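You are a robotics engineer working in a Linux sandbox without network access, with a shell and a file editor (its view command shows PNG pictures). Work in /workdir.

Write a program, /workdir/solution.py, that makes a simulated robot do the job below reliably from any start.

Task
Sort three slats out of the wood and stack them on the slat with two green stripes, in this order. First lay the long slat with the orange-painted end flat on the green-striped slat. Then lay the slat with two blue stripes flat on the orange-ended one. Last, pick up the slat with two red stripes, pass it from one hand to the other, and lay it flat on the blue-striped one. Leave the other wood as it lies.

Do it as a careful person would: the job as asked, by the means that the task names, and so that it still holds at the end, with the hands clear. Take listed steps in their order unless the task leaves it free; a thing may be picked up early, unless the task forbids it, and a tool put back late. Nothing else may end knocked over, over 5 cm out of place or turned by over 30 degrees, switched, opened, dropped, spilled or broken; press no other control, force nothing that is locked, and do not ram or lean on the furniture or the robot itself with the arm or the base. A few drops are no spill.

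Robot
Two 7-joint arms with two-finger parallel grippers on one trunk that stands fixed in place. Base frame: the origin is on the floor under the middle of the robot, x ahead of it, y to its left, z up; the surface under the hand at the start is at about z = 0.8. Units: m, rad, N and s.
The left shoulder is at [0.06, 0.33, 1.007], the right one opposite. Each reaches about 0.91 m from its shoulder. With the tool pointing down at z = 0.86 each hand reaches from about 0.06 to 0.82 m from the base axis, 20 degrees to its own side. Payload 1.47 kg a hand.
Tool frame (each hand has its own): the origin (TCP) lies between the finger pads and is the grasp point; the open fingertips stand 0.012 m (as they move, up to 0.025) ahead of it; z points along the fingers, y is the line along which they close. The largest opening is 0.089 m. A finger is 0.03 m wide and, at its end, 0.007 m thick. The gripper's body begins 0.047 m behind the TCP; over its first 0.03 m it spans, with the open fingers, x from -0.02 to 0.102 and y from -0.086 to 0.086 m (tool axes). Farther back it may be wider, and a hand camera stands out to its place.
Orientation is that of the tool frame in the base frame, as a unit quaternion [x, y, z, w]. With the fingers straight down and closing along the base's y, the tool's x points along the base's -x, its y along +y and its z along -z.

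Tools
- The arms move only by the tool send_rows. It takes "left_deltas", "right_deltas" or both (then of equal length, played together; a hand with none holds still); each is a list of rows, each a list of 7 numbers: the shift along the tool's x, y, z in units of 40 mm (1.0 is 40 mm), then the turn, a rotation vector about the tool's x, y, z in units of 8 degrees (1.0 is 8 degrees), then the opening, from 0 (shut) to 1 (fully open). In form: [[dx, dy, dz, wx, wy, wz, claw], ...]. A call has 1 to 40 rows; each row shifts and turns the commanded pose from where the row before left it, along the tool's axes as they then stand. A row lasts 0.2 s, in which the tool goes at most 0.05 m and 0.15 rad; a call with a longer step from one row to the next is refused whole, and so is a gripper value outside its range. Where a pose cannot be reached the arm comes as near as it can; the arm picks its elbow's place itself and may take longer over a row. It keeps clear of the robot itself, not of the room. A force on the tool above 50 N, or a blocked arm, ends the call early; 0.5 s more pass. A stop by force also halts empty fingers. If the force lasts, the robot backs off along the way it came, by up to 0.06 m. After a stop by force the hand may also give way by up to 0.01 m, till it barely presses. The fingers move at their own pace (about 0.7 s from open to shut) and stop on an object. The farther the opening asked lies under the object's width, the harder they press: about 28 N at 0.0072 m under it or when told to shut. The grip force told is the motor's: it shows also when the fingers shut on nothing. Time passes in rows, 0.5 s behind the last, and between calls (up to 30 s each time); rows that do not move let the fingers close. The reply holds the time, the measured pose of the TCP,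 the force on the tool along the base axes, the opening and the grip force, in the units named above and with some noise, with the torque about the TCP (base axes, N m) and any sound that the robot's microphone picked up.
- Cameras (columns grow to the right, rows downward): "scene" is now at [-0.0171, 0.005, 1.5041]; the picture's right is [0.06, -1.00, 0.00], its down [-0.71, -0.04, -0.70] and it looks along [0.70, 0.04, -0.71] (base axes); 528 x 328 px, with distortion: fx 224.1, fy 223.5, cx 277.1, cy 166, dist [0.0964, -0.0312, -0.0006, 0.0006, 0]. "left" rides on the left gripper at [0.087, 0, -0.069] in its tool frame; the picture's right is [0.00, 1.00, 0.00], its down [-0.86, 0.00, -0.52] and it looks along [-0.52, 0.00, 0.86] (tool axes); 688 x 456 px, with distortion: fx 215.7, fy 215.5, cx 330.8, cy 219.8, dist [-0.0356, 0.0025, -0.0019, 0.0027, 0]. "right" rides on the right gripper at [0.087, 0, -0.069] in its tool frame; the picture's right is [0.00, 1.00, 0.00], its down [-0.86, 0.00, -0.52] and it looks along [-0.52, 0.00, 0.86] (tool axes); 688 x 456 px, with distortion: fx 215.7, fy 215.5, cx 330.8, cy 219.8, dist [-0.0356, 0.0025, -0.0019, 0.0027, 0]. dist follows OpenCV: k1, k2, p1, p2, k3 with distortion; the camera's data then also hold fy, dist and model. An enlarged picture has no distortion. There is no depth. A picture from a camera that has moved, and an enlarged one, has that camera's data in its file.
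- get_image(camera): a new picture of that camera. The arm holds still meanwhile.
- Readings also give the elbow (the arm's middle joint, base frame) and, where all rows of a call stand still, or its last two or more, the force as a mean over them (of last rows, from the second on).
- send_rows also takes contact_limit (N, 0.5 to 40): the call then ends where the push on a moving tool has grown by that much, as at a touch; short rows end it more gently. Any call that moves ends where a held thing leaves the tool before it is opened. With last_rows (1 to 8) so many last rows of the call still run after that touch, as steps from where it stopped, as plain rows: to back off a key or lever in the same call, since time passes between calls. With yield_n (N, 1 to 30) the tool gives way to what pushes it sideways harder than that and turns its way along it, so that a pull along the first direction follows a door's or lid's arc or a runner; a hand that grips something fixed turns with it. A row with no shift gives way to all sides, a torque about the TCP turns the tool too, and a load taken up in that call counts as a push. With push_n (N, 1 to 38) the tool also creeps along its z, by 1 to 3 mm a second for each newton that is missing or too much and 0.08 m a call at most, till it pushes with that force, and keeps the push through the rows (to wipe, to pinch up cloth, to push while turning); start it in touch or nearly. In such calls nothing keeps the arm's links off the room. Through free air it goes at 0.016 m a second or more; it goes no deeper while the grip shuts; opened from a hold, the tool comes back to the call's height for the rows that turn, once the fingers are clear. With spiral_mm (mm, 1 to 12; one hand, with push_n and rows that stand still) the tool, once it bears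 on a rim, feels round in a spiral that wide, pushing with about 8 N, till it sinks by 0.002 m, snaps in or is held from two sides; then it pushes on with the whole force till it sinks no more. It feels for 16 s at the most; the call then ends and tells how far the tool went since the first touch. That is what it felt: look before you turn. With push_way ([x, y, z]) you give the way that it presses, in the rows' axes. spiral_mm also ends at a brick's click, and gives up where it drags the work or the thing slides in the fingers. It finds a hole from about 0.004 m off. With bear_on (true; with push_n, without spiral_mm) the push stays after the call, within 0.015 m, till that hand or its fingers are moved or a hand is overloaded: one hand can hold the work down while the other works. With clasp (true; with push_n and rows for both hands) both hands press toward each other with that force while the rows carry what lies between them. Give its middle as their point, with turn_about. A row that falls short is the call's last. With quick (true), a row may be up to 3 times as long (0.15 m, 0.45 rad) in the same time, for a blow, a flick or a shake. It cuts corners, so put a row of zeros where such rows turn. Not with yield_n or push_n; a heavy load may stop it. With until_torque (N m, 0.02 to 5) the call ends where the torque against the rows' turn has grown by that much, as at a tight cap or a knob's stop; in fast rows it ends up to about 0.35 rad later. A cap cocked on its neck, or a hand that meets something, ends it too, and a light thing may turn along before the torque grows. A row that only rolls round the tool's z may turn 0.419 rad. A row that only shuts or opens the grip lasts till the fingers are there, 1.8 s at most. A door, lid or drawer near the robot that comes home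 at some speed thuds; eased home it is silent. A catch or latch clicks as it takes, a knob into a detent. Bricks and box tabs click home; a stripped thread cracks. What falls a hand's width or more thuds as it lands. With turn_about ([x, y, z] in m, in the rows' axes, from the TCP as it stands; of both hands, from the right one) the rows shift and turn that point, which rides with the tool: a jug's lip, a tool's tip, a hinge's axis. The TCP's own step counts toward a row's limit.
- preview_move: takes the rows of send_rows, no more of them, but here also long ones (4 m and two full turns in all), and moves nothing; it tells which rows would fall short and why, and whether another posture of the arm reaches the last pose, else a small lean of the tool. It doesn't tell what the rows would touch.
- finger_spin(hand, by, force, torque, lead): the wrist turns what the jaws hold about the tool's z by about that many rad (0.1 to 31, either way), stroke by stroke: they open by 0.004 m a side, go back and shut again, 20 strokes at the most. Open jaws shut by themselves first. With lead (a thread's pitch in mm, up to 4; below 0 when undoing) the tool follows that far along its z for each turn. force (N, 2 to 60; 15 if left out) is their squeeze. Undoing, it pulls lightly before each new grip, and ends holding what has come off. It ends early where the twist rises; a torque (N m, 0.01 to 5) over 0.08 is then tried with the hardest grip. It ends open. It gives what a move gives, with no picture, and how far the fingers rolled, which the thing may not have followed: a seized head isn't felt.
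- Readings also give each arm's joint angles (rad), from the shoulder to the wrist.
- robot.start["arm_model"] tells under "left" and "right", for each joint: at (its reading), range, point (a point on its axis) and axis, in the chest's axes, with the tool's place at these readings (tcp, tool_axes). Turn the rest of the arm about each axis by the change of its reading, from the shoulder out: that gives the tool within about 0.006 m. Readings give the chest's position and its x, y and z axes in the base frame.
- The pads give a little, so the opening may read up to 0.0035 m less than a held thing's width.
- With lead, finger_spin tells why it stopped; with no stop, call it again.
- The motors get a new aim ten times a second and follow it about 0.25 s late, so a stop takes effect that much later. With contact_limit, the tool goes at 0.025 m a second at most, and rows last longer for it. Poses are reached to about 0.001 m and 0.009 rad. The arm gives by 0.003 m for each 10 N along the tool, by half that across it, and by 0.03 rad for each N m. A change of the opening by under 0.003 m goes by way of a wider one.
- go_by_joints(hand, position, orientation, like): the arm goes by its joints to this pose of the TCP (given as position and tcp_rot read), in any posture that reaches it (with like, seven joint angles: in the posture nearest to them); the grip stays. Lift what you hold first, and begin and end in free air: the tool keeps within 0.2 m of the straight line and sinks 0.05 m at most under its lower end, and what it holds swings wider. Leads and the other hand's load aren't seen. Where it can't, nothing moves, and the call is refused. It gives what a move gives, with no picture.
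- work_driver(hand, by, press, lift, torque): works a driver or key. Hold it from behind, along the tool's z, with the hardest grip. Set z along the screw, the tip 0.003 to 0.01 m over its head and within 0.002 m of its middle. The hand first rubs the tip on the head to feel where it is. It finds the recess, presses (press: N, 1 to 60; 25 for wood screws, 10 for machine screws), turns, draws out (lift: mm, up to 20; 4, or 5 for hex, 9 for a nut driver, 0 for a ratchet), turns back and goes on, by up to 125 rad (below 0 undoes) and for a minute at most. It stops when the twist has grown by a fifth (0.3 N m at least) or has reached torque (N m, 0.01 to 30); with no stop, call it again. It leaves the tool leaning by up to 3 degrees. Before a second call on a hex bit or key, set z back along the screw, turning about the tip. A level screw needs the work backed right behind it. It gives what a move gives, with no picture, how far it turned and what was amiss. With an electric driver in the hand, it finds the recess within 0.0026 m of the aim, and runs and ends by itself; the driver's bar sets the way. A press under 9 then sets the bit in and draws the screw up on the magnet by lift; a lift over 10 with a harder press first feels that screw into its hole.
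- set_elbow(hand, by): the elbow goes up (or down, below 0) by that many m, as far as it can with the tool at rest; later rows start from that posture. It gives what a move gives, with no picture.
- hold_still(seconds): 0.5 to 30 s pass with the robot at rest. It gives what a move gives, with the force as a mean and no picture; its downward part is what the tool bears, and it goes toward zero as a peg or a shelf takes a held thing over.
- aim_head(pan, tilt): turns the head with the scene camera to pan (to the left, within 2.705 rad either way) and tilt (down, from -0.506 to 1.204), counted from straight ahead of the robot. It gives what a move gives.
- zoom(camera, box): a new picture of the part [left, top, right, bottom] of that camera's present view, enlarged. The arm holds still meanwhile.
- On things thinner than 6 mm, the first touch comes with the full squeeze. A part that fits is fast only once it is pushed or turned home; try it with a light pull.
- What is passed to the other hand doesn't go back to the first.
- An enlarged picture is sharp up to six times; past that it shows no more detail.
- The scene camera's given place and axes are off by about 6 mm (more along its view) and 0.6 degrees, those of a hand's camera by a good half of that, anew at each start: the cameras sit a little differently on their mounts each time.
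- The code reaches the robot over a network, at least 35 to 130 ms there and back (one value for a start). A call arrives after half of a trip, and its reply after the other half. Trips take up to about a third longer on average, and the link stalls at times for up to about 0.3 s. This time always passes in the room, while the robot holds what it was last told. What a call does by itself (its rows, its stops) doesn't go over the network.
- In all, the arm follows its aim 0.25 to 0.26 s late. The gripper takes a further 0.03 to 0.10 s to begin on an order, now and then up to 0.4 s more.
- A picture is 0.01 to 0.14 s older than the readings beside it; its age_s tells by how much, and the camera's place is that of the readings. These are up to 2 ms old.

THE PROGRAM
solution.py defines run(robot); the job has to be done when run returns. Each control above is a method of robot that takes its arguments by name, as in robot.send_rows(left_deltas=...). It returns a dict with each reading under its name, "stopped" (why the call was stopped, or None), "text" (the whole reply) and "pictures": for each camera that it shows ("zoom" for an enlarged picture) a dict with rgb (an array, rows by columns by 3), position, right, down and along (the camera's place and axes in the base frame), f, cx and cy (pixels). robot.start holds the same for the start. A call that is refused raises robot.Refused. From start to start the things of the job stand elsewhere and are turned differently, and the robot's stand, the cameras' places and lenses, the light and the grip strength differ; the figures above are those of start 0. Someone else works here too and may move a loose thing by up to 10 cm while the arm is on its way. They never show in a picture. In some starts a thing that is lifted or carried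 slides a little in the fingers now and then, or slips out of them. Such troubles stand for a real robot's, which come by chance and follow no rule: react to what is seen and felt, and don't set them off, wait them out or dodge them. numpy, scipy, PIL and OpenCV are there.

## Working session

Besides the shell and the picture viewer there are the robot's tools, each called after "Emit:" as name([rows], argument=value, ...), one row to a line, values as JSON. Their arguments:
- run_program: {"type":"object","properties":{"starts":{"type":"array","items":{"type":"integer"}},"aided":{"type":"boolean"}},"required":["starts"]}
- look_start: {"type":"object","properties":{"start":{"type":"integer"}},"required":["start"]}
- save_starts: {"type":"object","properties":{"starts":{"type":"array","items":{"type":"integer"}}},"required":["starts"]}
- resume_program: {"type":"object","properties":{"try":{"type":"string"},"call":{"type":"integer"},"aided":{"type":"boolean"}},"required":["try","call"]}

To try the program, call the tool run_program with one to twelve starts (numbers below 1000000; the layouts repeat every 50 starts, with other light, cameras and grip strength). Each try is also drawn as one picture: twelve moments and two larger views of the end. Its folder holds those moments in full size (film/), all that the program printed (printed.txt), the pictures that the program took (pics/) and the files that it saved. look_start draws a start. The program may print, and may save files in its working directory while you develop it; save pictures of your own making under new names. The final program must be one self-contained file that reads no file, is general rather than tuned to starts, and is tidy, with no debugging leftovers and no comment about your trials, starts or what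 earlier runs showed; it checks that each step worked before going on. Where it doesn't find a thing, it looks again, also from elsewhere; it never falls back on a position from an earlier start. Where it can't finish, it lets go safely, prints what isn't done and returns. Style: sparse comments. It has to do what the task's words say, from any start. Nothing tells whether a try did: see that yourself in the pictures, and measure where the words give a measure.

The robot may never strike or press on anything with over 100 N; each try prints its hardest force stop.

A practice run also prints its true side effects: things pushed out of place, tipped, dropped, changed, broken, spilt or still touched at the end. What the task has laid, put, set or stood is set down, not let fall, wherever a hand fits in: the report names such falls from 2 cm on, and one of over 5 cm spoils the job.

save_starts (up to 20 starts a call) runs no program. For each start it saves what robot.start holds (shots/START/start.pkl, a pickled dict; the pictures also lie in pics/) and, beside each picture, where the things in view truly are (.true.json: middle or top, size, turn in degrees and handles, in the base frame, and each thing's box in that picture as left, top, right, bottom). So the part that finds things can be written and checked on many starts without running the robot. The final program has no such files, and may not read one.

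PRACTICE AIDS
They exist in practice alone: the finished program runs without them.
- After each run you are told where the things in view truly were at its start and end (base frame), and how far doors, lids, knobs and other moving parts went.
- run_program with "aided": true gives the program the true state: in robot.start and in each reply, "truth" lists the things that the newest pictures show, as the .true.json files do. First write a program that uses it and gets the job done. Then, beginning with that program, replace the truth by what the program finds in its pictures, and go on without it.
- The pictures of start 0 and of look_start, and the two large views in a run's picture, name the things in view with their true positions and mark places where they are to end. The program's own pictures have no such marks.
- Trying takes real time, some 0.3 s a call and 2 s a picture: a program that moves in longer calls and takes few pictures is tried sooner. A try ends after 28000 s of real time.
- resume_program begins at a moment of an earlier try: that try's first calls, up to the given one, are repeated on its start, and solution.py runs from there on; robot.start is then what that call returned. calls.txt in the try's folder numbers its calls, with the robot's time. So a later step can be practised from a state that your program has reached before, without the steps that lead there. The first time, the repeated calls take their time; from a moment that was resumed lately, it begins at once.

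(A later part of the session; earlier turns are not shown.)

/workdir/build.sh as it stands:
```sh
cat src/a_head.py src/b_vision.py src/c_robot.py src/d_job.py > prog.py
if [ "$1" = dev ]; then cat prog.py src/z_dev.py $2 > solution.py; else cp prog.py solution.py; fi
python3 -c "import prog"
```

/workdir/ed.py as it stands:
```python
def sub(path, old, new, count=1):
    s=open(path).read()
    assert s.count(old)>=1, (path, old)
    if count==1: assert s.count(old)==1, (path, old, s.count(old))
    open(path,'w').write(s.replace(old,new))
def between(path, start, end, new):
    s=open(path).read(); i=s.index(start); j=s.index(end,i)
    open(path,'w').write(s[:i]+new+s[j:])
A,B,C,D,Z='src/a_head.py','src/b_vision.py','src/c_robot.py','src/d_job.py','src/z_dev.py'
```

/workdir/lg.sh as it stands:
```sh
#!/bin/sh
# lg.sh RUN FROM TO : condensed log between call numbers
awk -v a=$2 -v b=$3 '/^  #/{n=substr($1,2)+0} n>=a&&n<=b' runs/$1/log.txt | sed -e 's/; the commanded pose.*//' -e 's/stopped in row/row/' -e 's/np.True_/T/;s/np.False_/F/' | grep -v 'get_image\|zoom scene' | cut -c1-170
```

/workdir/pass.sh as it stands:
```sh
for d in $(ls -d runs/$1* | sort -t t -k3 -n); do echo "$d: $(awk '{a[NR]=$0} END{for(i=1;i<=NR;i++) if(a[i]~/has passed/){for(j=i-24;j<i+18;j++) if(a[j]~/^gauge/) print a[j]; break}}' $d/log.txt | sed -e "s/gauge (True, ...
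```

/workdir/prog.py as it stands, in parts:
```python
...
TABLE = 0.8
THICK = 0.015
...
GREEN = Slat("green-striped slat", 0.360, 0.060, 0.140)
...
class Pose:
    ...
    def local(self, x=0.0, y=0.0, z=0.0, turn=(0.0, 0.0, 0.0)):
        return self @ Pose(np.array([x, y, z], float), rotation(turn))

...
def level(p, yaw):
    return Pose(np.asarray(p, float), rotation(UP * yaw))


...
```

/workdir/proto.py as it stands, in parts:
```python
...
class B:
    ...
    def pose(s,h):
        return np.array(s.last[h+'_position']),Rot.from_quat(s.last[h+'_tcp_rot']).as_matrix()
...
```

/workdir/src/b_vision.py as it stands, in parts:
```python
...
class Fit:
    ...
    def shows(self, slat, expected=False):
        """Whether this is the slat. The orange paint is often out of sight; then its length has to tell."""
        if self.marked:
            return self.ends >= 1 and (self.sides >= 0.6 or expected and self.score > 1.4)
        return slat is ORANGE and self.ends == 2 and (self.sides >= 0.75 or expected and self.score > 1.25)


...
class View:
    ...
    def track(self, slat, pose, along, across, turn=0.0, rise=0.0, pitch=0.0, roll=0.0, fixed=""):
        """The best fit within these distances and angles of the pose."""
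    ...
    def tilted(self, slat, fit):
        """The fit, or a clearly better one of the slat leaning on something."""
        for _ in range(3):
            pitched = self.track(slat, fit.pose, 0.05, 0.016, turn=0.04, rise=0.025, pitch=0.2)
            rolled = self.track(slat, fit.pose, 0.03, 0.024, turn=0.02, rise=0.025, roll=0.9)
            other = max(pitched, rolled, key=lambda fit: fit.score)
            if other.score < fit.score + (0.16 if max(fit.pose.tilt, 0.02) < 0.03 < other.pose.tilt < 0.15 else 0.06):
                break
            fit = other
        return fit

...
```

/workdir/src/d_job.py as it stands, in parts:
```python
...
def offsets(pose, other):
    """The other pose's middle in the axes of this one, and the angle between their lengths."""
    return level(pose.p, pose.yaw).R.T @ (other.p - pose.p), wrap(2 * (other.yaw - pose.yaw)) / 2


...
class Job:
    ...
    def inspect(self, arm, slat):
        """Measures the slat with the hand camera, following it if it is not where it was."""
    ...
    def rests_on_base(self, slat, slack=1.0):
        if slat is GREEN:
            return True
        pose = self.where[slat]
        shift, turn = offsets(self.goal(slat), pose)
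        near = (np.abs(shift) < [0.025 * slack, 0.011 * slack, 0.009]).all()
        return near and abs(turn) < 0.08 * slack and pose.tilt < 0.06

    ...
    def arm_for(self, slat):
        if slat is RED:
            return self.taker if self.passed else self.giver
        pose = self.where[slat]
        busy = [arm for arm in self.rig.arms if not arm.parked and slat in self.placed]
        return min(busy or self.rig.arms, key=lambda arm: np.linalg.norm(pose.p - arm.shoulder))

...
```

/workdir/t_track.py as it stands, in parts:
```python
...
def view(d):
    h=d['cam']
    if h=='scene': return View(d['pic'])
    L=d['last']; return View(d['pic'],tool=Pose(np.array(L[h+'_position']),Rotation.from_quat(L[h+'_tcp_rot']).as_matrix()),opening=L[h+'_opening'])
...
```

```bash
cd /workdir && cat > e6.py <<'EOF'
from ed import *
sub(B,'''            if other.score < fit.score + (0.16 if max(fit.pose.tilt, 0.02) < 0.03 < other.pose.tilt < 0.15 else 0.06):
''','''            slight = fit.pose.tilt < 0.03 and other.pose.tilt < 0.15
            if other.score < fit.score + (0.16 if slight else 0.06):
''')
EOF
python3 e6.py; sh build.sh dev; time OMP_NUM_THREADS=1 timeout 570 python3 t_id.py 016 012
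```

```text
197
016_start12 #50 blue-s tilt 0.0/0 err [ 2.  1. -9.] yaw 0.2 sides 1.00 ends 2 sc 2.05
016_start12 #67 blue-s tilt 0.0/0 err [ 1.  0. -9.] yaw 0.3 sides 1.00 ends 2 sc 2.06
016_start12 #93 blue-s tilt 0.0/0 err [  1.  -1. -12.] yaw 0.4 sides 1.00 ends 2 sc 1.86
016_start12 #108 red-st tilt 0.0/0 err [ 2. -0. -9.] yaw 0.3 sides 1.00 ends 2 sc 2.03
016_start15 #37 orange tilt 5.8/0 err [-5.  4. -4.] yaw -0.4 sides 0.95 ends 2 sc 1.59
016_start21 #37 orange tilt 0.0/0 err [-2. 18. 18.] yaw 0.2 sides 0.68 ends 2 sc 1.35
012_start1 #36 orange tilt 0.0/5 err [0. 7. 5.] yaw 0.5 sides 0.79 ends 2 sc 1.52
012_start12 #37 orange tilt 10.5/11 err [  3.  -2. -10.] yaw 0.1 sides 0.84 ends 2 sc 1.24
012_start12 #61 orange tilt 0.0/0 err [-2.  0. -9.] yaw -0.3 sides 1.00 ends 2 sc 1.73
012_start12 #99 orange tilt 0.0/0 err [-2. -0. -9.] yaw -0.0 sides 1.00 ends 2 sc 1.70
012_start12 #123 orange tilt 0.0/0 err [ 2. -1. -9.] yaw -0.0 sides 0.89 ends 2 sc 1.58
012_start12 #135 blue-s tilt 0.0/0 err [ 1. -0. -9.] yaw 0.1 sides 1.00 ends 2 sc 2.05
012_start12 #159 blue-s tilt 0.0/0 err [ 1. -0. -9.] yaw -0.5 sides 1.00 ends 2 sc 2.10
012_start12 #169 blue-s tilt 0.0/0 err [ 2. -1. -9.] yaw -0.5 sides 1.00 ends 2 sc 2.08
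012_start12 #178 blue-s tilt 0.0/0 err [ 2. -0. -9.] yaw 0.3 sides 1.00 ends 2 sc 2.08
012_start12 #222 blue-s tilt 0.0/0 err [  1.  -0. -12.] yaw -0.5 sides 1.00 ends 2 sc 1.94
012_start13 #98 blue-s tilt 7.1/10 err [-3. -1. -5.] yaw -0.1 sides 1.00 ends 2 sc 1.97
012_start13 #271 blue-s tilt 0.0/4 err [-5.  5. -5.] yaw 1.3 sides 0.75 ends 2 sc 1.98
rms [2.91 2.85 4.87 0.39 0.96] min sides 0.3684210526315789
real	8m43.083s
user	16m33.348s
sys	0m2.284s
```

```bash
cd /workdir && cat > e7.py <<'EOF'
from ed import *
between(D,'''        self.inspect(self.arm_for(slat), slat)
        seen, let_go''','''            if not self.rests_on_base(slat):''','''        view = self.inspect(self.arm_for(slat), slat)
        seen = self.where[slat]
        if slat is GREEN:
            height = TABLE + THICK if seen.p[2] < TABLE + 2.3 * THICK else seen.p[2]
        else:
            let_go = level(self.placed[slat].p, self.placed[slat].yaw)
            fit = view.track(slat, let_go, 0.012, 0.006, turn=0.02, fixed="zrp")
            seen = fit.pose if fit.shows(slat, expected=True) else seen
            shift, turn = offsets(let_go, seen)
            if abs(shift[1]) < 0.008 and abs(turn) < 0.03 and seen.tilt < 0.15:
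                self.where[slat] = let_go.local(x=shift[0], z=shift[2] / 2)
''')
EOF
python3 e7.py; sh build.sh dev
```

```text
(no output)
```

Emit:
run_program(starts=[20,21,24,25,26,27,28,29,50,51,52,53], aided=true)

```text
start 20: the program ran to its end; ended at 276 s after 126 calls; force stops 0; side effects: none; picture: runs/017_start20/film.png
truly, at the start (base frame, m): orange-ended slat middle [0.707, 0.393, 0.853], turned 25.0 degrees; green-marked slat middle [0.362, -0.119, 0.807], turned 106.0 degrees; blue-marked slat middle [0.714, -0.382, 0.807], turned -67.0 degrees; red-marked slat middle [0.772, -0.341, 0.807], turned -67.0 degrees; wooden slat middle [0.518, 0.563, 0.808], turned -7.0 degrees; wooden slat middle [0.574, 0.621, 0.808], turned -6.0 degrees; wooden offcut middle [0.694, -0.07, 0.807], turned 23.0 degrees; blue-ended offcut middle [0.678, -0.025, 0.807], turned 22.0 degrees; wooden slat middle [0.562, 0.498, 0.808], turned -7.0 degrees; wooden slat middle [0.592, 0.11, 0.816], turned -112.0 degrees; white-ended offcut middle [0.604, 0.513, 0.823], turned -98.0 degrees; wooden slat middle [0.747, -0.092, 0.822], turned -69.0 degrees; green-ended offcut middle [0.572, 0.201, 0.835], turned -96.0 degrees; wooden offcut middle [0.523, 0.338, 0.807], turned 16.0 degrees; wooden slat middle [0.566, 0.356, 0.822], turned 17.0 degrees; wooden slat middle [0.582, 0.905, 0.829], turned -172.0 degrees
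truly, at the end (base frame, m): orange-ended slat middle [0.367, -0.118, 0.822], turned -74.0 degrees; green-marked slat middle [0.362, -0.119, 0.807], turned 106.0 degrees; blue-marked slat middle [0.366, -0.115, 0.837], turned -74.0 degrees; red-marked slat middle [0.365, -0.114, 0.852], turned -74.0 degrees; wooden slat middle [0.518, 0.563, 0.808], turned -7.0 degrees; wooden slat middle [0.574, 0.621, 0.808], turned -6.0 degrees; wooden slat middle [0.562, 0.498, 0.808], turned -7.0 degrees; white-ended offcut middle [0.604, 0.513, 0.823], turned -98.0 degrees; wood crumb middle [0.634, -0.589, 0.802], turned -68.0 degrees; wooden offcut middle [0.523, 0.338, 0.807], turned 16.0 degrees; wooden slat middle [0.566, 0.356, 0.822], turned 17.0 degrees
The orange-ended slat lies on the green-striped slat.
The blue-striped slat lies on the orange-ended slat.
The red-striped slat has passed from the right hand to the left.
The red-striped slat lies on the blue-striped slat.

start 21: the program ran to its end; ended at 275 s after 122 calls; force stops 0; side effects: none; picture: runs/017_start21/film.png
truly, at the start (base frame, m): orange-ended slat middle [0.657, 0.343, 0.853], turned 25.0 degrees; green-marked slat middle [0.293, -0.231, 0.807], turned -80.0 degrees; blue-marked slat middle [0.664, -0.432, 0.807], turned -67.0 degrees; red-marked slat middle [0.722, -0.391, 0.807], turned -67.0 degrees; wooden slat middle [0.468, 0.513, 0.808], turned -7.0 degrees; blue-ended offcut middle [0.628, -0.075, 0.807], turned 22.0 degrees; wooden offcut middle [0.644, -0.12, 0.807], turned 23.0 degrees; wooden slat middle [0.524, 0.571, 0.808], turned -6.0 degrees; wooden slat middle [0.542, 0.06, 0.816], turned -112.0 degrees; wooden slat middle [0.697, -0.142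, 0.822], turned -69.0 degrees; wooden slat middle [0.512, 0.448, 0.808], turned -7.0 degrees; white-ended offcut middle [0.554, 0.463, 0.823], turned -98.0 degrees; green-ended offcut middle [0.522, 0.151, 0.835], turned -96.0 degrees; wooden slat middle [0.532, 0.855, 0.829], turned -172.0 degrees; wooden slat middle [0.536, 0.872, 0.83], turned -172.0 degrees; wooden slat middle [0.494, 0.898, 0.829], turned -172.0 degrees
truly, at the end (base frame, m): orange-ended slat middle [0.294, -0.218, 0.822], turned -80.0 degrees; green-marked slat middle [0.293, -0.231, 0.807], turned -80.0 degrees; blue-marked slat middle [0.294, -0.214, 0.837], turned -80.0 degrees; red-marked slat middle [0.294, -0.213, 0.852], turned -80.0 degrees; wooden slat middle [0.468, 0.513, 0.808], turned -7.0 degrees; wooden slat middle [0.524, 0.571, 0.808], turned -6.0 degrees; wooden slat middle [0.512, 0.448, 0.808], turned -7.0 degrees; white-ended offcut middle [0.554, 0.463, 0.823], turned -98.0 degrees; wood crumb middle [0.584, -0.639, 0.802], turned -68.0 degrees; wood crumb middle [0.603, -0.694, 0.802], turned 63.0 degrees; wood crumb middle [0.622, -0.66, 0.802], turned -65.0 degrees; wooden slat middle [0.532, 0.855, 0.829], turned -172.0 degrees; wooden slat middle [0.494, 0.898, 0.829], turned -172.0 degrees; wooden slat middle [0.536, 0.872, 0.83], turned -172.0 degrees; wood crumb middle [0.646, -0.639, 0.802], turned -40.0 degrees; wooden slat middle [0.516, 0.306, 0.822], turned 17.0 degrees
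The orange-ended slat lies on the green-striped slat.
The blue-striped slat lies on the orange-ended slat.
The red-striped slat has passed from the right hand to the left.
The red-striped slat lies on the blue-striped slat.

start 24: the program ran to its end; ended at 308 s after 141 calls; force stops 0; side effects: none; picture: runs/017_start24/film.png
truly, at the start (base frame, m): orange-ended slat middle [0.657, 0.393, 0.853], turned 25.0 degrees; green-marked slat middle [0.378, -0.127, 0.807], turned 94.0 degrees; blue-marked slat middle [0.664, -0.382, 0.807], turned -67.0 degrees; red-marked slat middle [0.722, -0.341, 0.807], turned -67.0 degrees; wooden slat middle [0.468, 0.563, 0.808], turned -7.0 degrees; wooden slat middle [0.524, 0.621, 0.808], turned -6.0 degrees; wooden slat middle [0.512, 0.498, 0.808], turned -7.0 degrees; wooden offcut middle [0.644, -0.07, 0.807], turned 23.0 degrees; white-ended offcut middle [0.554, 0.513, 0.823], turned -98.0 degrees; blue-ended offcut middle [0.628, -0.025, 0.807], turned 22.0 degrees; wooden slat middle [0.697, -0.092, 0.822], turned -69.0 degrees; wooden slat middle [0.542, 0.11, 0.816], turned -112.0 degrees; wooden slat middle [0.532, 0.905, 0.829], turned -172.0 degrees; wooden slat middle [0.516, 0.356, 0.822], turned 17.0 degrees; wooden offcut middle [0.473, 0.338, 0.807], turned 16.0 degrees; wooden slat middle [0.494, 0.948, 0.829], turned -172.0 degrees
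truly, at the end (base frame, m): orange-ended slat middle [0.378, -0.127, 0.822], turned 94.0 degrees; green-marked slat middle [0.378, -0.127, 0.807], turned 94.0 degrees; blue-marked slat middle [0.379, -0.125, 0.837], turned -86.0 degrees; red-marked slat middle [0.379, -0.127, 0.852], turned -86.0 degrees; wooden slat middle [0.468, 0.563, 0.808], turned -7.0 degrees; wooden slat middle [0.524, 0.621, 0.808], turned -6.0 degrees; wooden slat middle [0.512, 0.498, 0.808], turned -7.0 degrees; white-ended offcut middle [0.554, 0.513, 0.823], turned -98.0 degrees; wood crumb middle [0.584, -0.589, 0.802], turned -68.0 degrees; wooden slat middle [0.516, 0.356, 0.822], turned 17.0 degrees; wooden offcut middle [0.473, 0.338, 0.807], turned 16.0 degrees; wood crumb middle [0.603, -0.644, 0.802], turned 63.0 degrees; wood crumb middle [0.622, -0.61, 0.802], turned -65.0 degrees; wood crumb middle [0.646, -0.589, 0.802], turned -40.0 degrees
The orange-ended slat slid in the fingers; taking a new grip.
The orange-ended slat lies on the green-striped slat.
The blue-striped slat lies on the orange-ended slat.
The red-striped slat has passed from the right hand to the left.
The red-striped slat lies on the blue-striped slat.

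start 25: the program ran to its end; ended at 515 s after 252 calls; force stops 0; side effects: none; picture: runs/017_start25/film.png
truly, at the start (base frame, m): orange-ended slat middle [0.707, 0.443, 0.853], turned 25.0 degrees; green-marked slat middle [0.354, -0.09, 0.807], turned -86.0 degrees; blue-marked slat middle [0.714, -0.332, 0.807], turned -67.0 degrees; red-marked slat middle [0.772, -0.291, 0.807], turned -67.0 degrees; wooden offcut middle [0.694, -0.02, 0.807], turned 23.0 degrees; blue-ended offcut middle [0.678, 0.025, 0.807], turned 22.0 degrees; wooden slat middle [0.518, 0.613, 0.808], turned -7.0 degrees; wooden slat middle [0.592, 0.16, 0.816], turned -112.0 degrees; wooden slat middle [0.747, -0.042, 0.822], turned -69.0 degrees; wooden slat middle [0.574, 0.671, 0.808], turned -6.0 degrees; wooden slat middle [0.562, 0.548, 0.808], turned -7.0 degrees; green-ended offcut middle [0.572, 0.251, 0.835], turned -96.0 degrees; white-ended offcut middle [0.604, 0.563, 0.823], turned -98.0 degrees; wooden offcut middle [0.523, 0.388, 0.807], turned 16.0 degrees; wooden slat middle [0.566, 0.406, 0.822], turned 17.0 degrees; wooden slat middle [0.837, -0.126, 0.807], turned -77.0 degrees
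truly, at the end (base frame, m): orange-ended slat middle [0.351, -0.091, 0.822], turned 94.0 degrees; green-marked slat middle [0.354, -0.09, 0.807], turned -86.0 degrees; blue-marked slat middle [0.35, -0.093, 0.837], turned -86.0 degrees; red-marked slat middle [0.352, -0.094, 0.852], turned -86.0 degrees; wooden slat middle [0.518, 0.613, 0.808], turned -7.0 degrees; wooden slat middle [0.562, 0.548, 0.808], turned -7.0 degrees; wooden slat middle [0.574, 0.671, 0.808], turned -6.0 degrees; white-ended offcut middle [0.604, 0.563, 0.823], turned -98.0 degrees; wooden offcut middle [0.523, 0.388, 0.807], turned 16.0 degrees; wooden slat middle [0.566, 0.406, 0.822], turned 17.0 degrees; wood crumb middle [0.634, -0.539, 0.802], turned -68.0 degrees; wood crumb middle [0.653, -0.594, 0.802], turned 63.0 degrees
The orange-ended slat slid in the fingers; taking a new grip.
Trying again: the orange-ended slat slipped out of the left hand.
The orange-ended slat slid in the fingers; taking a new grip.
The orange-ended slat slid in the fingers; taking a new grip.
Trying again: nothing bears the orange-ended slat.
The orange-ended slat slid in the fingers; taking a new grip.
The orange-ended slat does not lie well; laying it again.
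The orange-ended slat lies on the green-striped slat.
The blue-striped slat lies on the orange-ended slat.
The red-striped slat has passed from the right hand to the left.
The red-striped slat lies on the blue-striped slat.

start 26: the program ran to its end; ended at 275 s after 128 calls; force stops 0; side effects: none; picture: runs/017_start26/film.png
truly, at the start (base frame, m): orange-ended slat middle [0.707, 0.343, 0.853], turned 25.0 degrees; green-marked slat middle [0.375, -0.16, 0.807], turned 86.0 degrees; blue-marked slat middle [0.714, -0.432, 0.807], turned -67.0 degrees; red-marked slat middle [0.772, -0.391, 0.807], turned -67.0 degrees; blue-ended offcut middle [0.678, -0.075, 0.807], turned 22.0 degrees; wooden slat middle [0.592, 0.06, 0.816], turned -112.0 degrees; wooden offcut middle [0.694, -0.12, 0.807], turned 23.0 degrees; wooden slat middle [0.518, 0.513, 0.808], turned -7.0 degrees; wooden slat middle [0.574, 0.571, 0.808], turned -6.0 degrees; wooden slat middle [0.747, -0.142, 0.822], turned -69.0 degrees; green-ended offcut middle [0.572, 0.151, 0.835], turned -96.0 degrees; wooden slat middle [0.562, 0.448, 0.808], turned -7.0 degrees; white-ended offcut middle [0.604, 0.463, 0.823], turned -98.0 degrees; wooden slat middle [0.582, 0.855, 0.829], turned -172.0 degrees; wooden slat middle [0.544, 0.898, 0.829], turned -172.0 degrees; wooden slat middle [0.586, 0.872, 0.83], turned -172.0 degrees
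truly, at the end (base frame, m): orange-ended slat middle [0.374, -0.16, 0.822], turned 87.0 degrees; green-marked slat middle [0.375, -0.16, 0.807], turned 86.0 degrees; blue-marked slat middle [0.374, -0.166, 0.837], turned -93.0 degrees; red-marked slat middle [0.374, -0.167, 0.852], turned -92.0 degrees; wooden slat middle [0.518, 0.513, 0.808], turned -7.0 degrees; wooden slat middle [0.574, 0.571, 0.808], turned -6.0 degrees; wooden slat middle [0.562, 0.448, 0.808], turned -7.0 degrees; white-ended offcut middle [0.604, 0.463, 0.823], turned -98.0 degrees; wood crumb middle [0.634, -0.639, 0.802], turned -68.0 degrees
The orange-ended slat lies on the green-striped slat.
The blue-striped slat lies on the orange-ended slat.
The red-striped slat has passed from the right hand to the left.
The red-striped slat lies on the blue-striped slat.

start 27: the program ran to its end; ended at 280 s after 125 calls; force stops 0; side effects: none; picture: runs/017_start27/film.png
truly, at the start (base frame, m): orange-ended slat middle [0.657, 0.343, 0.853], turned 25.0 degrees; green-marked slat middle [0.327, -0.215, 0.807], turned -95.0 degrees; blue-marked slat middle [0.664, -0.432, 0.807], turned -67.0 degrees; red-marked slat middle [0.722, -0.391, 0.807], turned -67.0 degrees; green-ended offcut middle [0.522, 0.151, 0.835], turned -96.0 degrees; wooden offcut middle [0.473, 0.288, 0.807], turned 16.0 degrees; wooden slat middle [0.512, 0.212, 0.807], turned 26.0 degrees; wooden slat middle [0.516, 0.306, 0.822], turned 17.0 degrees; wooden slat middle [0.542, 0.06, 0.816], turned -112.0 degrees; wooden offcut middle [0.644, -0.12, 0.807], turned 23.0 degrees; blue-ended offcut middle [0.628, -0.075, 0.807], turned 22.0 degrees; wooden slat middle [0.639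, 0.304, 0.839], turned 21.0 degrees; wooden slat middle [0.697, -0.142, 0.822], turned -69.0 degrees; wooden slat middle [0.512, 0.448, 0.808], turned -7.0 degrees; white-ended offcut middle [0.554, 0.463, 0.823], turned -98.0 degrees; wooden slat middle [0.468, 0.513, 0.808], turned -7.0 degrees
truly, at the end (base frame, m): orange-ended slat middle [0.328, -0.223, 0.822], turned 85.0 degrees; green-marked slat middle [0.327, -0.215, 0.807], turned -95.0 degrees; blue-marked slat middle [0.329, -0.22, 0.837], turned -95.0 degrees; red-marked slat middle [0.328, -0.221, 0.852], turned -95.0 degrees; wooden slat middle [0.468, 0.513, 0.808], turned -7.0 degrees; wooden slat middle [0.524, 0.571, 0.808], turned -6.0 degrees; wooden slat middle [0.512, 0.448, 0.808], turned -7.0 degrees; white-ended offcut middle [0.554, 0.463, 0.823], turned -98.0 degrees; wood crumb middle [0.584, -0.639, 0.802], turned -68.0 degrees; wood crumb middle [0.603, -0.694, 0.802], turned 63.0 degrees; wooden slat middle [0.532, 0.855, 0.829], turned -172.0 degrees; wood crumb middle [0.622, -0.66, 0.802], turned -65.0 degrees; wooden slat middle [0.494, 0.898, 0.829], turned -172.0 degrees; wooden slat middle [0.536, 0.872, 0.83], turned -172.0 degrees; wooden slat middle [0.516, 0.306, 0.822], turned 17.0 degrees; wooden offcut middle [0.473, 0.288, 0.807], turned 16.0 degrees
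The orange-ended slat lies on the green-striped slat.
The blue-striped slat lies on the orange-ended slat.
The red-striped slat has passed from the right hand to the left.
The red-striped slat lies on the blue-striped slat.

start 28: the program ran to its end; ended at 279 s after 124 calls; force stops 0; side effects: none; picture: runs/017_start28/film.png
truly, at the start (base frame, m): orange-ended slat middle [0.707, 0.343, 0.853], turned 25.0 degrees; green-marked slat middle [0.369, -0.189, 0.807], turned 96.0 degrees; blue-marked slat middle [0.714, -0.432, 0.807], turned -67.0 degrees; red-marked slat middle [0.772, -0.391, 0.807], turned -67.0 degrees; blue-ended offcut middle [0.678, -0.075, 0.807], turned 22.0 degrees; wooden offcut middle [0.694, -0.12, 0.807], turned 23.0 degrees; wooden slat middle [0.592, 0.06, 0.816], turned -112.0 degrees; wooden slat middle [0.518, 0.513, 0.808], turned -7.0 degrees; wooden slat middle [0.747, -0.142, 0.822], turned -69.0 degrees; wooden slat middle [0.574, 0.571, 0.808], turned -6.0 degrees; green-ended offcut middle [0.572, 0.151, 0.835], turned -96.0 degrees; wooden slat middle [0.562, 0.448, 0.808], turned -7.0 degrees; white-ended offcut middle [0.604, 0.463, 0.823], turned -98.0 degrees; wooden slat middle [0.582, 0.855, 0.829], turned -172.0 degrees; wooden slat middle [0.544, 0.898, 0.829], turned -172.0 degrees
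truly, at the end (base frame, m): orange-ended slat middle [0.368, -0.188, 0.822], turned -84.0 degrees; green-marked slat middle [0.369, -0.189, 0.807], turned 96.0 degrees; blue-marked slat middle [0.37, -0.193, 0.837], turned -84.0 degrees; red-marked slat middle [0.37, -0.194, 0.852], turned -83.0 degrees; wooden slat middle [0.518, 0.513, 0.808], turned -7.0 degrees; wooden slat middle [0.574, 0.571, 0.808], turned -6.0 degrees; wooden slat middle [0.562, 0.448, 0.808], turned -7.0 degrees; white-ended offcut middle [0.604, 0.463, 0.823], turned -98.0 degrees; wood crumb middle [0.634, -0.639, 0.802], turned -68.0 degrees
The orange-ended slat lies on the green-striped slat.
The blue-striped slat lies on the orange-ended slat.
The red-striped slat has passed from the right hand to the left.
The red-striped slat lies on the blue-striped slat.

start 29: the program ran to its end; ended at 555 s after 269 calls; force stops 0; side effects: none; picture: runs/017_start29/film.png
truly, at the start (base frame, m): orange-ended slat middle [0.757, 0.443, 0.853], turned 25.0 degrees; green-marked slat middle [0.436, -0.087, 0.807], turned -92.0 degrees; blue-marked slat middle [0.764, -0.332, 0.807], turned -67.0 degrees; red-marked slat middle [0.822, -0.291, 0.807], turned -67.0 degrees; wooden slat middle [0.568, 0.613, 0.808], turned -7.0 degrees; wooden slat middle [0.624, 0.671, 0.808], turned -6.0 degrees; wooden slat middle [0.612, 0.548, 0.808], turned -7.0 degrees; white-ended offcut middle [0.654, 0.563, 0.823], turned -98.0 degrees; wooden offcut middle [0.573, 0.388, 0.807], turned 16.0 degrees; wooden slat middle [0.642, 0.16, 0.816], turned -112.0 degrees; wooden slat middle [0.616, 0.406, 0.822], turned 17.0 degrees
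truly, at the end (base frame, m): orange-ended slat middle [0.438, -0.088, 0.822], turned 88.0 degrees; green-marked slat middle [0.436, -0.087, 0.807], turned -92.0 degrees; blue-marked slat middle [0.438, -0.088, 0.837], turned -93.0 degrees; red-marked slat middle [0.437, -0.089, 0.852], turned -92.0 degrees; wooden slat middle [0.568, 0.613, 0.808], turned -7.0 degrees; wooden slat middle [0.612, 0.548, 0.808], turned -7.0 degrees; wooden slat middle [0.624, 0.671, 0.808], turned -6.0 degrees; white-ended offcut middle [0.654, 0.563, 0.823], turned -98.0 degrees; wooden offcut middle [0.573, 0.388, 0.807], turned 16.0 degrees
The orange-ended slat slid in the fingers; taking a new grip.
The orange-ended slat slid in the fingers; taking a new grip.
The orange-ended slat slid in the fingers; taking a new grip.
The orange-ended slat slid in the fingers; taking a new grip.
Trying again: the orange-ended slat slipped out of the left hand.
Trying again: the orange-ended slat slipped out of the left hand.
The orange-ended slat does not lie well; laying it again.
The orange-ended slat lies on the green-striped slat.
The blue-striped slat lies on the orange-ended slat.
The red-striped slat has passed from the right hand to the left.
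The red-striped slat lies on the blue-striped slat.

start 50: the program ran to its end; ended at 294 s after 141 calls; force stops 0; side effects: none; picture: runs/017_start50/film.png
truly, at the start (base frame, m): orange-ended slat middle [0.707, 0.443, 0.853], turned 25.0 degrees; green-marked slat middle [0.404, -0.101, 0.807], turned 79.0 degrees; blue-marked slat middle [0.714, -0.332, 0.807], turned -67.0 degrees; red-marked slat middle [0.772, -0.291, 0.807], turned -67.0 degrees; wooden offcut middle [0.694, -0.02, 0.807], turned 23.0 degrees; blue-ended offcut middle [0.678, 0.025, 0.807], turned 22.0 degrees; wooden slat middle [0.518, 0.613, 0.808], turned -7.0 degrees; wooden slat middle [0.747, -0.042, 0.822], turned -69.0 degrees; wooden slat middle [0.592, 0.16, 0.816], turned -112.0 degrees; wooden slat middle [0.574, 0.671, 0.808], turned -6.0 degrees; wooden slat middle [0.562, 0.548, 0.808], turned -7.0 degrees; white-ended offcut middle [0.604, 0.563, 0.823], turned -98.0 degrees; green-ended offcut middle [0.572, 0.251, 0.835], turned -96.0 degrees; wooden offcut middle [0.523, 0.388, 0.807], turned 16.0 degrees; wooden slat middle [0.566, 0.406, 0.822], turned 17.0 degrees; wooden slat middle [0.837, -0.126, 0.807], turned -77.0 degrees
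truly, at the end (base frame, m): orange-ended slat middle [0.409, -0.102, 0.822], turned 80.0 degrees; green-marked slat middle [0.404, -0.101, 0.807], turned 79.0 degrees; blue-marked slat middle [0.41, -0.1, 0.837], turned -100.0 degrees; red-marked slat middle [0.41, -0.102, 0.852], turned -100.0 degrees; wooden slat middle [0.518, 0.613, 0.808], turned -7.0 degrees; wooden slat middle [0.562, 0.548, 0.808], turned -7.0 degrees; wooden slat middle [0.574, 0.671, 0.808], turned -6.0 degrees; white-ended offcut middle [0.604, 0.563, 0.823], turned -98.0 degrees; wooden offcut middle [0.523, 0.388, 0.807], turned 16.0 degrees; wooden slat middle [0.566, 0.406, 0.822], turned 17.0 degrees; wood crumb middle [0.634, -0.539, 0.802], turned -68.0 degrees; wood crumb middle [0.653, -0.594, 0.802], turned 63.0 degrees
The orange-ended slat lies on the green-striped slat.
The blue-striped slat slid in the fingers; taking a new grip.
The blue-striped slat lies on the orange-ended slat.
The red-striped slat has passed from the right hand to the left.
The red-striped slat lies on the blue-striped slat.

start 51: the program ran to its end; ended at 562 s after 271 calls; force stops 0; side effects: none; picture: runs/017_start51/film.png
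truly, at the start (base frame, m): orange-ended slat middle [0.707, 0.393, 0.853], turned 25.0 degrees; green-marked slat middle [0.417, -0.121, 0.807], turned -91.0 degrees; blue-marked slat middle [0.714, -0.382, 0.807], turned -67.0 degrees; red-marked slat middle [0.772, -0.341, 0.807], turned -67.0 degrees; wooden slat middle [0.518, 0.563, 0.808], turned -7.0 degrees; wooden slat middle [0.574, 0.621, 0.808], turned -6.0 degrees; wooden slat middle [0.562, 0.498, 0.808], turned -7.0 degrees; white-ended offcut middle [0.604, 0.513, 0.823], turned -98.0 degrees; wooden slat middle [0.592, 0.11, 0.816], turned -112.0 degrees; blue-ended offcut middle [0.678, -0.025, 0.807], turned 22.0 degrees; wooden offcut middle [0.694, -0.07, 0.807], turned 23.0 degrees; green-ended offcut middle [0.572, 0.202, 0.835], turned -96.0 degrees; wooden offcut middle [0.523, 0.338, 0.807], turned 16.0 degrees; wooden slat middle [0.566, 0.356, 0.822], turned 17.0 degrees; wooden slat middle [0.582, 0.905, 0.829], turned -172.0 degrees; wooden slat middle [0.747, -0.092, 0.822], turned -69.0 degrees
truly, at the end (base frame, m): orange-ended slat middle [0.42, -0.121, 0.822], turned 89.0 degrees; green-marked slat middle [0.417, -0.121, 0.807], turned -91.0 degrees; blue-marked slat middle [0.413, -0.119, 0.837], turned -91.0 degrees; red-marked slat middle [0.414, -0.115, 0.852], turned -91.0 degrees; wooden slat middle [0.518, 0.563, 0.808], turned -7.0 degrees; wooden slat middle [0.574, 0.621, 0.808], turned -6.0 degrees; wooden slat middle [0.562, 0.498, 0.808], turned -7.0 degrees; white-ended offcut middle [0.604, 0.513, 0.823], turned -98.0 degrees; wood crumb middle [0.634, -0.588, 0.802], turned -68.0 degrees; wooden slat middle [0.566, 0.356, 0.822], turned 17.0 degrees
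The orange-ended slat lies on the green-striped slat.
The blue-striped slat slid in the fingers; taking a new grip.
Trying again: nothing bears the blue-striped slat.
The blue-striped slat slid in the fingers; taking a new grip.
Trying again: nothing bears the blue-striped slat.
The blue-striped slat slid in the fingers; taking a new grip.
Trying again: nothing bears the blue-striped slat.
The blue-striped slat slid in the fingers; taking a new grip.
Trying again: nothing bears the blue-striped slat.
Trying again: nothing bears the blue-striped slat.
The blue-striped slat does not lie well; laying it again.
The blue-striped slat lies on the orange-ended slat.
The red-striped slat has passed from the right hand to the left.
The red-striped slat lies on the blue-striped slat.

start 52: the program ran to its end; ended at 279 s after 125 calls; force stops 0; side effects: none; picture: runs/017_start52/film.png
truly, at the start (base frame, m): orange-ended slat middle [0.757, 0.343, 0.853], turned 25.0 degrees; green-marked slat middle [0.463, -0.135, 0.807], turned 81.0 degrees; blue-marked slat middle [0.764, -0.432, 0.807], turned -67.0 degrees; red-marked slat middle [0.822, -0.391, 0.807], turned -67.0 degrees; wooden slat middle [0.568, 0.513, 0.808], turned -7.0 degrees; wooden slat middle [0.624, 0.571, 0.808], turned -6.0 degrees; wooden slat middle [0.642, 0.06, 0.816], turned -112.0 degrees; blue-ended offcut middle [0.728, -0.075, 0.807], turned 22.0 degrees; wooden offcut middle [0.744, -0.12, 0.807], turned 23.0 degrees; wooden slat middle [0.612, 0.448, 0.808], turned -7.0 degrees; white-ended offcut middle [0.654, 0.463, 0.823], turned -98.0 degrees
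truly, at the end (base frame, m): orange-ended slat middle [0.468, -0.133, 0.822], turned 80.0 degrees; green-marked slat middle [0.463, -0.135, 0.807], turned 81.0 degrees; blue-marked slat middle [0.468, -0.135, 0.837], turned -100.0 degrees; red-marked slat middle [0.468, -0.139, 0.852], turned -100.0 degrees; wooden slat middle [0.568, 0.513, 0.808], turned -7.0 degrees; wooden slat middle [0.624, 0.571, 0.808], turned -6.0 degrees; wooden slat middle [0.612, 0.448, 0.808], turned -7.0 degrees
The orange-ended slat lies on the green-striped slat.
The blue-striped slat lies on the orange-ended slat.
The red-striped slat has passed from the right hand to the left.
The red-striped slat lies on the blue-striped slat.

start 53: the program ran to its end; ended at 372 s after 161 calls; force stops 0; side effects: none; picture: runs/017_start53/film.png
truly, at the start (base frame, m): orange-ended slat middle [0.757, 0.393, 0.853], turned 25.0 degrees; green-marked slat middle [0.398, -0.167, 0.807], turned 93.0 degrees; blue-marked slat middle [0.764, -0.382, 0.807], turned -67.0 degrees; red-marked slat middle [0.822, -0.341, 0.807], turned -67.0 degrees; wooden slat middle [0.616, 0.356, 0.822], turned 17.0 degrees; wooden offcut middle [0.573, 0.338, 0.807], turned 16.0 degrees; wooden slat middle [0.612, 0.262, 0.807], turned 26.0 degrees; green-ended offcut middle [0.622, 0.201, 0.835], turned -96.0 degrees; wooden slat middle [0.612, 0.498, 0.808], turned -7.0 degrees; wooden slat middle [0.739, 0.354, 0.839], turned 21.0 degrees; white-ended offcut middle [0.654, 0.513, 0.823], turned -98.0 degrees; wooden slat middle [0.568, 0.563, 0.808], turned -7.0 degrees; wooden slat middle [0.642, 0.11, 0.816], turned -112.0 degrees; wooden slat middle [0.624, 0.621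, 0.808], turned -6.0 degrees; wooden slat middle [0.815, 0.394, 0.807], turned -10.0 degrees; blue-ended offcut middle [0.728, -0.025, 0.807], turned 22.0 degrees
truly, at the end (base frame, m): orange-ended slat middle [0.404, -0.168, 0.822], turned 95.0 degrees; green-marked slat middle [0.398, -0.167, 0.807], turned 93.0 degrees; blue-marked slat middle [0.403, -0.164, 0.837], turned -85.0 degrees; red-marked slat middle [0.404, -0.166, 0.852], turned -85.0 degrees; wooden slat middle [0.568, 0.563, 0.808], turned -7.0 degrees; wooden slat middle [0.624, 0.621, 0.808], turned -6.0 degrees; wooden slat middle [0.612, 0.498, 0.808], turned -7.0 degrees; white-ended offcut middle [0.654, 0.513, 0.823], turned -98.0 degrees
Trying again: the left hand did not get to its place.
The orange-ended slat lies on the green-striped slat.
The blue-striped slat lies on the orange-ended slat.
The red-striped slat has passed from the right hand to the left.
The red-striped slat lies on the blue-striped slat.
```

```bash
cd /workdir && ./lg.sh 017_start51 58 92 | grep -v "^  #.*op 0.08" | cut -c1-125 | head -70
```

```text
best blue-s n21 [ 0.6647 -0.3829  0.8017] yaw -66.2 pitch 0.0 roll 0.2 sides 0.71 ends 0 mark 0.00 sc 0.47
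align_camera (array([0., 0., 0.]), array([0., 0., 0.]))
grasp ('held', 'flip 3 outset -0.0001 lean 0.001 depth 0.0125')
  #59 right 134.6 4 [0.6655, -0.3862, 0.8635] F [0.2, -0.1, -2.4] op 0.0567 q [-0.4, 0.6, 0.4, 1.6, -0.3, 1.0, 1.2]  
      T blue-s [0.665, -0.386, 0.847] -66.0 0 [0.839, 0.855]
best blue-s n104 [ 0.6777 -0.4139  0.8376] yaw -66.4 pitch 6.3 roll 0.2 sides 0.31 ends 1 mark 0.00 sc 0.64
best blue-s n104 [ 0.6662 -0.3861  0.8412] yaw -66.2 pitch -0.2 roll 0.2 sides 0.65 ends 0 mark 0.00 sc 0.74
gauge (True, 'flip 3 outset -0.0001 lean 0.003 depth -0.0008', 'dz -13.3 tilt 0.2/0 N27')
>> The blue-striped slat slid in the fingers; taking a new grip.
  #61 right 138.7 3 [0.6643, -0.3863, 0.8493] F [-0.4, -0.1, -1.6] op 0.0567 q [-0.4, 0.6, 0.4, 1.6, -0.3, 1.0, 1.2]  
      T blue-s [0.664, -0.386, 0.833] -66.0 0 [0.825, 0.841]
  #62 right 142.0 14 [0.6666, -0.3864, 0.8239] F [0.2, 0.7, -0.3] op 0.0567 q [-0.4, 0.7, 0.4, 1.6, -0.3, 0.9, 1.2]  
      T blue-s [0.667, -0.386, 0.808] -66.0 0 [0.8, 0.815]
>> Trying again: nothing bears the blue-striped slat.
  #63 right 143.4 4 [0.6654, -0.3859, 0.8764] F [0.0, -0.4, -1.1] op 0.0567 q [-0.4, 0.6, 0.4, 1.6, -0.3, 1.0, 1.2]  
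      T blue-s [0.665, -0.386, 0.86] -66.0 1 [0.851, 0.869]
  #64 right 144.5 3 [0.6644, -0.3855, 0.8622] F [-0.7, 0.3, -2.2] op 0.0567 q [-0.4, 0.6, 0.4, 1.6, -0.3, 1.0, 1.2]  
      T blue-s [0.664, -0.385, 0.846] -66.0 0 [0.838, 0.854]
  #65 right 149.5 27 [0.6644, -0.3865, 0.824] F [-0.5, -1.3, -0.2] op 0.0567 q [-0.4, 0.7, 0.4, 1.6, -0.3, 0.9, 1.2] row 22 (
      T blue-s [0.664, -0.386, 0.807] -66.0 0 [0.8, 0.815]
set_down [ 0.6645 -0.3867  0.8017] yaw -65.9 pitch -0.0 roll -0.0
best blue-s n423 [ 0.6564 -0.3877  0.81  ] yaw -66.6 pitch -0.1 roll -0.4 sides 1.00 ends 2 mark 1.00 sc 2.11
best blue-s n77 [ 0.6621 -0.3875  0.8015] yaw -65.7 pitch -0.0 roll -0.0 sides 1.00 ends 2 mark 1.00 sc 1.97
best blue-s n405 [ 0.6627 -0.3888  0.8015] yaw -65.5 pitch -0.7 roll -0.4 sides 1.00 ends 2 mark 1.00 sc 1.92
best blue-s n513 [ 0.6627 -0.3888  0.8015] yaw -65.5 pitch -0.7 roll -0.4 sides 1.00 ends 2 mark 1.00 sc 1.92
choose_grip flip 3 outset 0.0000 lean 0.000 depth 0.0135
plan_slide [ 0. -0.  0.]
  #73 set_elbow 171.3 [0.661, -0.3879, 0.886] q [-0.3, 0.5, 0.3, 1.6, -0.2, 1.1, 1.1] swivel 0.14 
best blue-s n15 [ 0.6649 -0.3861  0.8015] yaw -65.8 pitch -0.0 roll -0.1 sides 1.00 ends 1 mark 0.25 sc 1.66
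confirm True
  #75 right 174.6 10 [0.6654, -0.3854, 0.8393] F [0.0, 0.0, 2.7] op 0.0002 q [-0.3, 0.6, 0.2, 1.6, -0.2, 1.0, 1.2]  
  #76 right 175.7 13 [0.6652, -0.3855, 0.8393] F [-1.3, -0.7, 0.3] op 0.0002 q [-0.3, 0.6, 0.2, 1.6, -0.2, 1.0, 1.2] row 3 (r
  #77 right 176.6 2 [0.6652, -0.3867, 0.8495] F [-0.3, 0.3, -1.8] op 0.0002 q [-0.3, 0.6, 0.2, 1.6, -0.2, 1.0, 1.2]  
best blue-s n15 [ 0.6651 -0.3861  0.8016] yaw -65.8 pitch -0.0 roll -0.1 sides 0.89 ends 0 mark 0.12 sc 1.08
confirm True
  #82 right 183.2 1 [0.6652, -0.3864, 0.8239] F [0.1, 0.1, 1.0] op 0.0569 q [-0.3, 0.6, 0.2, 1.6, -0.2, 0.9, 1.2]  
      T blue-s [0.665, -0.386, 0.807] -66.0 0 [0.8, 0.815]
best blue-s n21 [ 0.6644 -0.3826  0.8015] yaw -65.5 pitch -0.0 roll 0.4 sides 0.68 ends 0 mark 0.00 sc 0.44
align_camera (array([0., 0., 0.]), array([0., 0., 0.]))
grasp ('held', 'flip 3 outset 0.0003 lean -0.002 depth 0.0126')
  #84 right 185.5 4 [0.6652, -0.3857, 0.8637] F [0.5, -1.6, -2.1] op 0.0569 q [-0.3, 0.6, 0.2, 1.6, -0.1, 1.0, 1.1]  
      T blue-s [0.665, -0.386, 0.847] -66.0 0 [0.839, 0.855]
best blue-s n104 [ 0.6653 -0.3854  0.8401] yaw -65.8 pitch -1.3 roll 0.3 sides 0.22 ends 0 mark 0.00 sc 0.64
best blue-s n104 [ 0.6658 -0.3851  0.8414] yaw -65.6 pitch -0.3 roll 0.3 sides 0.67 ends 0 mark 0.00 sc 0.74
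gauge (True, 'flip 3 outset 0.0003 lean 0.002 depth -0.0008', 'dz -13.1 tilt 0.4/0 N28')
>> The blue-striped slat slid in the fingers; taking a new grip.
  #86 right 188.9 3 [0.6655, -0.3867, 0.8494] F [-0.7, 0.6, -1.1] op 0.0569 q [-0.3, 0.6, 0.2, 1.6, -0.2, 1.0, 1.2]  
      T blue-s [0.665, -0.387, 0.833] -66.0 1 [0.824, 0.842]
  #87 right 192.2 14 [0.6659, -0.3868, 0.8241] F [0.3, 0.5, -0.9] op 0.0569 q [-0.3, 0.6, 0.2, 1.6, -0.2, 0.9, 1.2]  
      T blue-s [0.666, -0.387, 0.808] -66.0 0 [0.8, 0.815]
>> Trying again: nothing bears the blue-striped slat.
  #88 right 193.6 4 [0.6651, -0.3866, 0.8765] F [-0.6, -0.2, -1.4] op 0.0569 q [-0.3, 0.6, 0.2, 1.6, -0.1, 1.0, 1.1]  
      T blue-s [0.665, -0.387, 0.86] -66.0 0 [0.852, 0.868]
  #89 right 194.7 3 [0.6651, -0.3871, 0.8617] F [-0.7, 0.5, -2.1] op 0.0569 q [-0.3, 0.6, 0.2, 1.6, -0.1, 1.0, 1.1]  
      T blue-s [0.665, -0.387, 0.845] -66.0 0 [0.836, 0.854]
  #90 right 200.0 27 [0.6657, -0.3867, 0.8241] F [-0.1, 0.2, 0.4] op 0.0569 q [-0.3, 0.6, 0.2, 1.6, -0.1, 0.9, 1.2] row 23 (r
      T blue-s [0.666, -0.387, 0.808] -66.0 0 [0.8, 0.815]
      T blue-s [0.666, -0.387, 0.807] -66.0 0 [0.8, 0.815]
set_down [ 0.6657 -0.3864  0.8018] yaw -66.2 pitch -0.1 roll 0.2
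```

```bash
cd /workdir && for s in 25 29; do grep -n "^gauge\|^align_camera\|^>>\|^grasp" runs/017_start$s/log.txt | sed -e "s/array//g; s/gauge (True, 'flip . outset/g/; s/grasp ('held', 'flip . outset/H/" | cut -c1-110 | head -34; echo; done; grep -B8 "did not get" runs/017_start53/log.txt | cut -c1-150
```

```text
50:align_camera (([0., 0., 0.]), ([0., 0., 0.]))
51:H 0.0007 lean 0.002 depth 0.0139')
56:g 0.0007 lean 0.002 depth 0.0015', 'dz -11.7 tilt 0.0/2 N19')
57:>> The orange-ended slat slid in the fingers; taking a new grip.
88:align_camera (([0., 0., 0.]), ([0., 0., 0.]))
89:H 0.0000 lean 0.005 depth 0.0129')
95:g 0.0000 lean 0.058 depth 0.0208', 'dz 8.1 tilt 3.1/2 N20')
99:>> Trying again: the orange-ended slat slipped out of the left hand.
127:align_camera (([0., 0., 0.]), ([0., 0., 0.]))
128:H -0.0001 lean -0.002 depth 0.0141')
134:g -0.0001 lean -0.000 depth 0.0021', 'dz -11.3 tilt 0.5/2 N20')
135:>> The orange-ended slat slid in the fingers; taking a new grip.
167:align_camera (([0., 0., 0.]), ([0., 0., 0.]))
168:H 0.0001 lean -0.002 depth 0.0140')
173:g 0.0001 lean 0.007 depth 0.0020', 'dz -12.0 tilt 0.6/2 N20')
174:>> The orange-ended slat slid in the fingers; taking a new grip.
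179:>> Trying again: nothing bears the orange-ended slat.
217:align_camera (([0., 0., 0.]), ([0., 0., 0.]))
218:H -0.0008 lean 0.000 depth 0.0122')
224:g -0.0008 lean 0.104 depth 0.0052', 'dz -6.6 tilt 5.9/2 N20')
225:>> The orange-ended slat slid in the fingers; taking a new grip.
259:align_camera (([0., 0., 0.]), ([0., 0., 0.]))
260:H 0.0009 lean -0.000 depth 0.0129')
265:g 0.0009 lean -0.004 depth 0.0012', 'dz -11.3 tilt 0.1/2 N19')
274:g 0.0009 lean -0.000 depth 0.0023', 'dz -11.0 tilt 0.2/2 N19')
280:g 0.0009 lean -0.004 depth 0.0012', 'dz -11.0 tilt 0.1/2 N19')
295:>> The orange-ended slat does not lie well; laying it again.
322:align_camera (([ 0.    , -0.0003, -0.0004]), ([-0.    ,  0.    ,  0.0014]))
323:H 0.0007 lean 0.004 depth 0.0136')
328:g 0.0007 lean 0.010 depth 0.0132', 'dz -0.1 tilt 0.4/0 N20')
336:g 0.0007 lean 0.007 depth 0.0142', 'dz 0.8 tilt 0.2/0 N19')
341:g 0.0007 lean 0.007 depth 0.0132', 'dz 0.0 tilt 0.3/0 N20')
356:>> The orange-ended slat lies on the green-striped slat.
403:align_camera (([-0.    ,  0.    , -0.0013]), ([-0.    ,  0.    , -0.0016]))

52:align_camera (([0., 0., 0.]), ([0., 0., 0.]))
53:H -0.0098 lean -0.002 depth 0.0131')
58:g -0.0098 lean -0.005 depth 0.0011', 'dz -12.2 tilt 0.2/1 N28')
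59:>> The orange-ended slat slid in the fingers; taking a new grip.
91:align_camera (([0., 0., 0.]), ([0., 0., 0.]))
92:H -0.0095 lean -0.001 depth 0.0131')
97:g -0.0095 lean -0.023 depth 0.0013', 'dz -11.4 tilt 1.2/2 N28')
98:>> The orange-ended slat slid in the fingers; taking a new grip.
131:align_camera (([0., 0., 0.]), ([0., 0., 0.]))
132:H -0.0096 lean 0.002 depth 0.0136')
137:g -0.0096 lean -0.000 depth 0.0010', 'dz -12.0 tilt 0.2/2 N28')
138:>> The orange-ended slat slid in the fingers; taking a new grip.
169:align_camera (([0., 0., 0.]), ([0., 0., 0.]))
170:H -0.0106 lean -0.003 depth 0.0137')
176:g -0.0106 lean -0.023 depth 0.0021', 'dz -10.7 tilt 1.0/2 N28')
177:>> The orange-ended slat slid in the fingers; taking a new grip.
207:align_camera (([0., 0., 0.]), ([0., 0., 0.]))
208:H -0.0107 lean 0.002 depth 0.0124')
211:>> Trying again: the orange-ended slat slipped out of the left hand.
236:align_camera (([0., 0., 0.]), ([0., 0., 0.]))
237:H -0.0096 lean 0.003 depth 0.0138')
242:g -0.0096 lean -0.005 depth 0.0016', 'dz -11.9 tilt 0.4/2 N28')
250:g -0.0096 lean 0.007 depth -0.0055', 'dz -11.5 tilt 0.5/1 N28')
254:>> Trying again: the orange-ended slat slipped out of the left hand.
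284:align_camera (([0., 0., 0.]), ([0., 0., 0.]))
285:H -0.0002 lean 0.000 depth 0.0116')
291:g -0.0002 lean -0.009 depth 0.0019', 'dz -9.8 tilt 15.6/12 N27')
299:g -0.0002 lean 0.011 depth 0.0010', 'dz -11.2 tilt 0.9/4 N28')
304:g -0.0002 lean -0.002 depth 0.0010', 'dz -11.1 tilt 0.6/1 N27')
319:>> The orange-ended slat does not lie well; laying it again.
336:grasp ('moved', None)
360:align_camera (([-0.    ,  0.0005,  0.0023]), ([ 0.    ,  0.    , -0.0001]))
361:H 0.0001 lean 0.004 depth 0.0123')
366:g 0.0001 lean 0.007 depth 0.0122', 'dz 0.2 tilt 0.2/0 N28')

best orange n104 [ 0.4715 -0.0884  0.8924] yaw -85.7 pitch -0.3 roll -0.1 sides 1.00 ends 0 mark 0.00 sc 0.85
gauge (True, 'flip 0 outset -0.0094 lean 0.012 depth 0.0141', 'dz 0.9 tilt 0.3/2 N28')
  #35 left 87.0 24 [0.4702, -0.099, 0.8995] F [-0.1, -0.6, -1.9] op 0.0549 q [3.1, -1.2, -1.6, 1.5, -1.2, 1.6, 3.1]  
      T orange [0.47, -0.09, 0.883] 94.0 1 [0.871, 0.896]
  #36 left 88.1 24 [0.4667, -0.1019, 0.8967] F [0.7, -0.5, -2.7] op 0.0549 q [3.1, -1.2, -1.6, 1.5, -1.2, 1.6, 3.1]  
      T orange [0.466, -0.093, 0.881] 93.0 2 [0.868, 0.893]
  #37 left 89.3 23 [0.4619, -0.105, 0.8935] F [0.7, -0.2, -2.2] op 0.0549 q [3.1, -1.2, -1.6, 1.5, -1.2, 1.6, 3.1]  
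      T orange [0.462, -0.096, 0.877] 92.0 2 [0.867, 0.888]
>> Trying again: the left hand did not get to its place.
```

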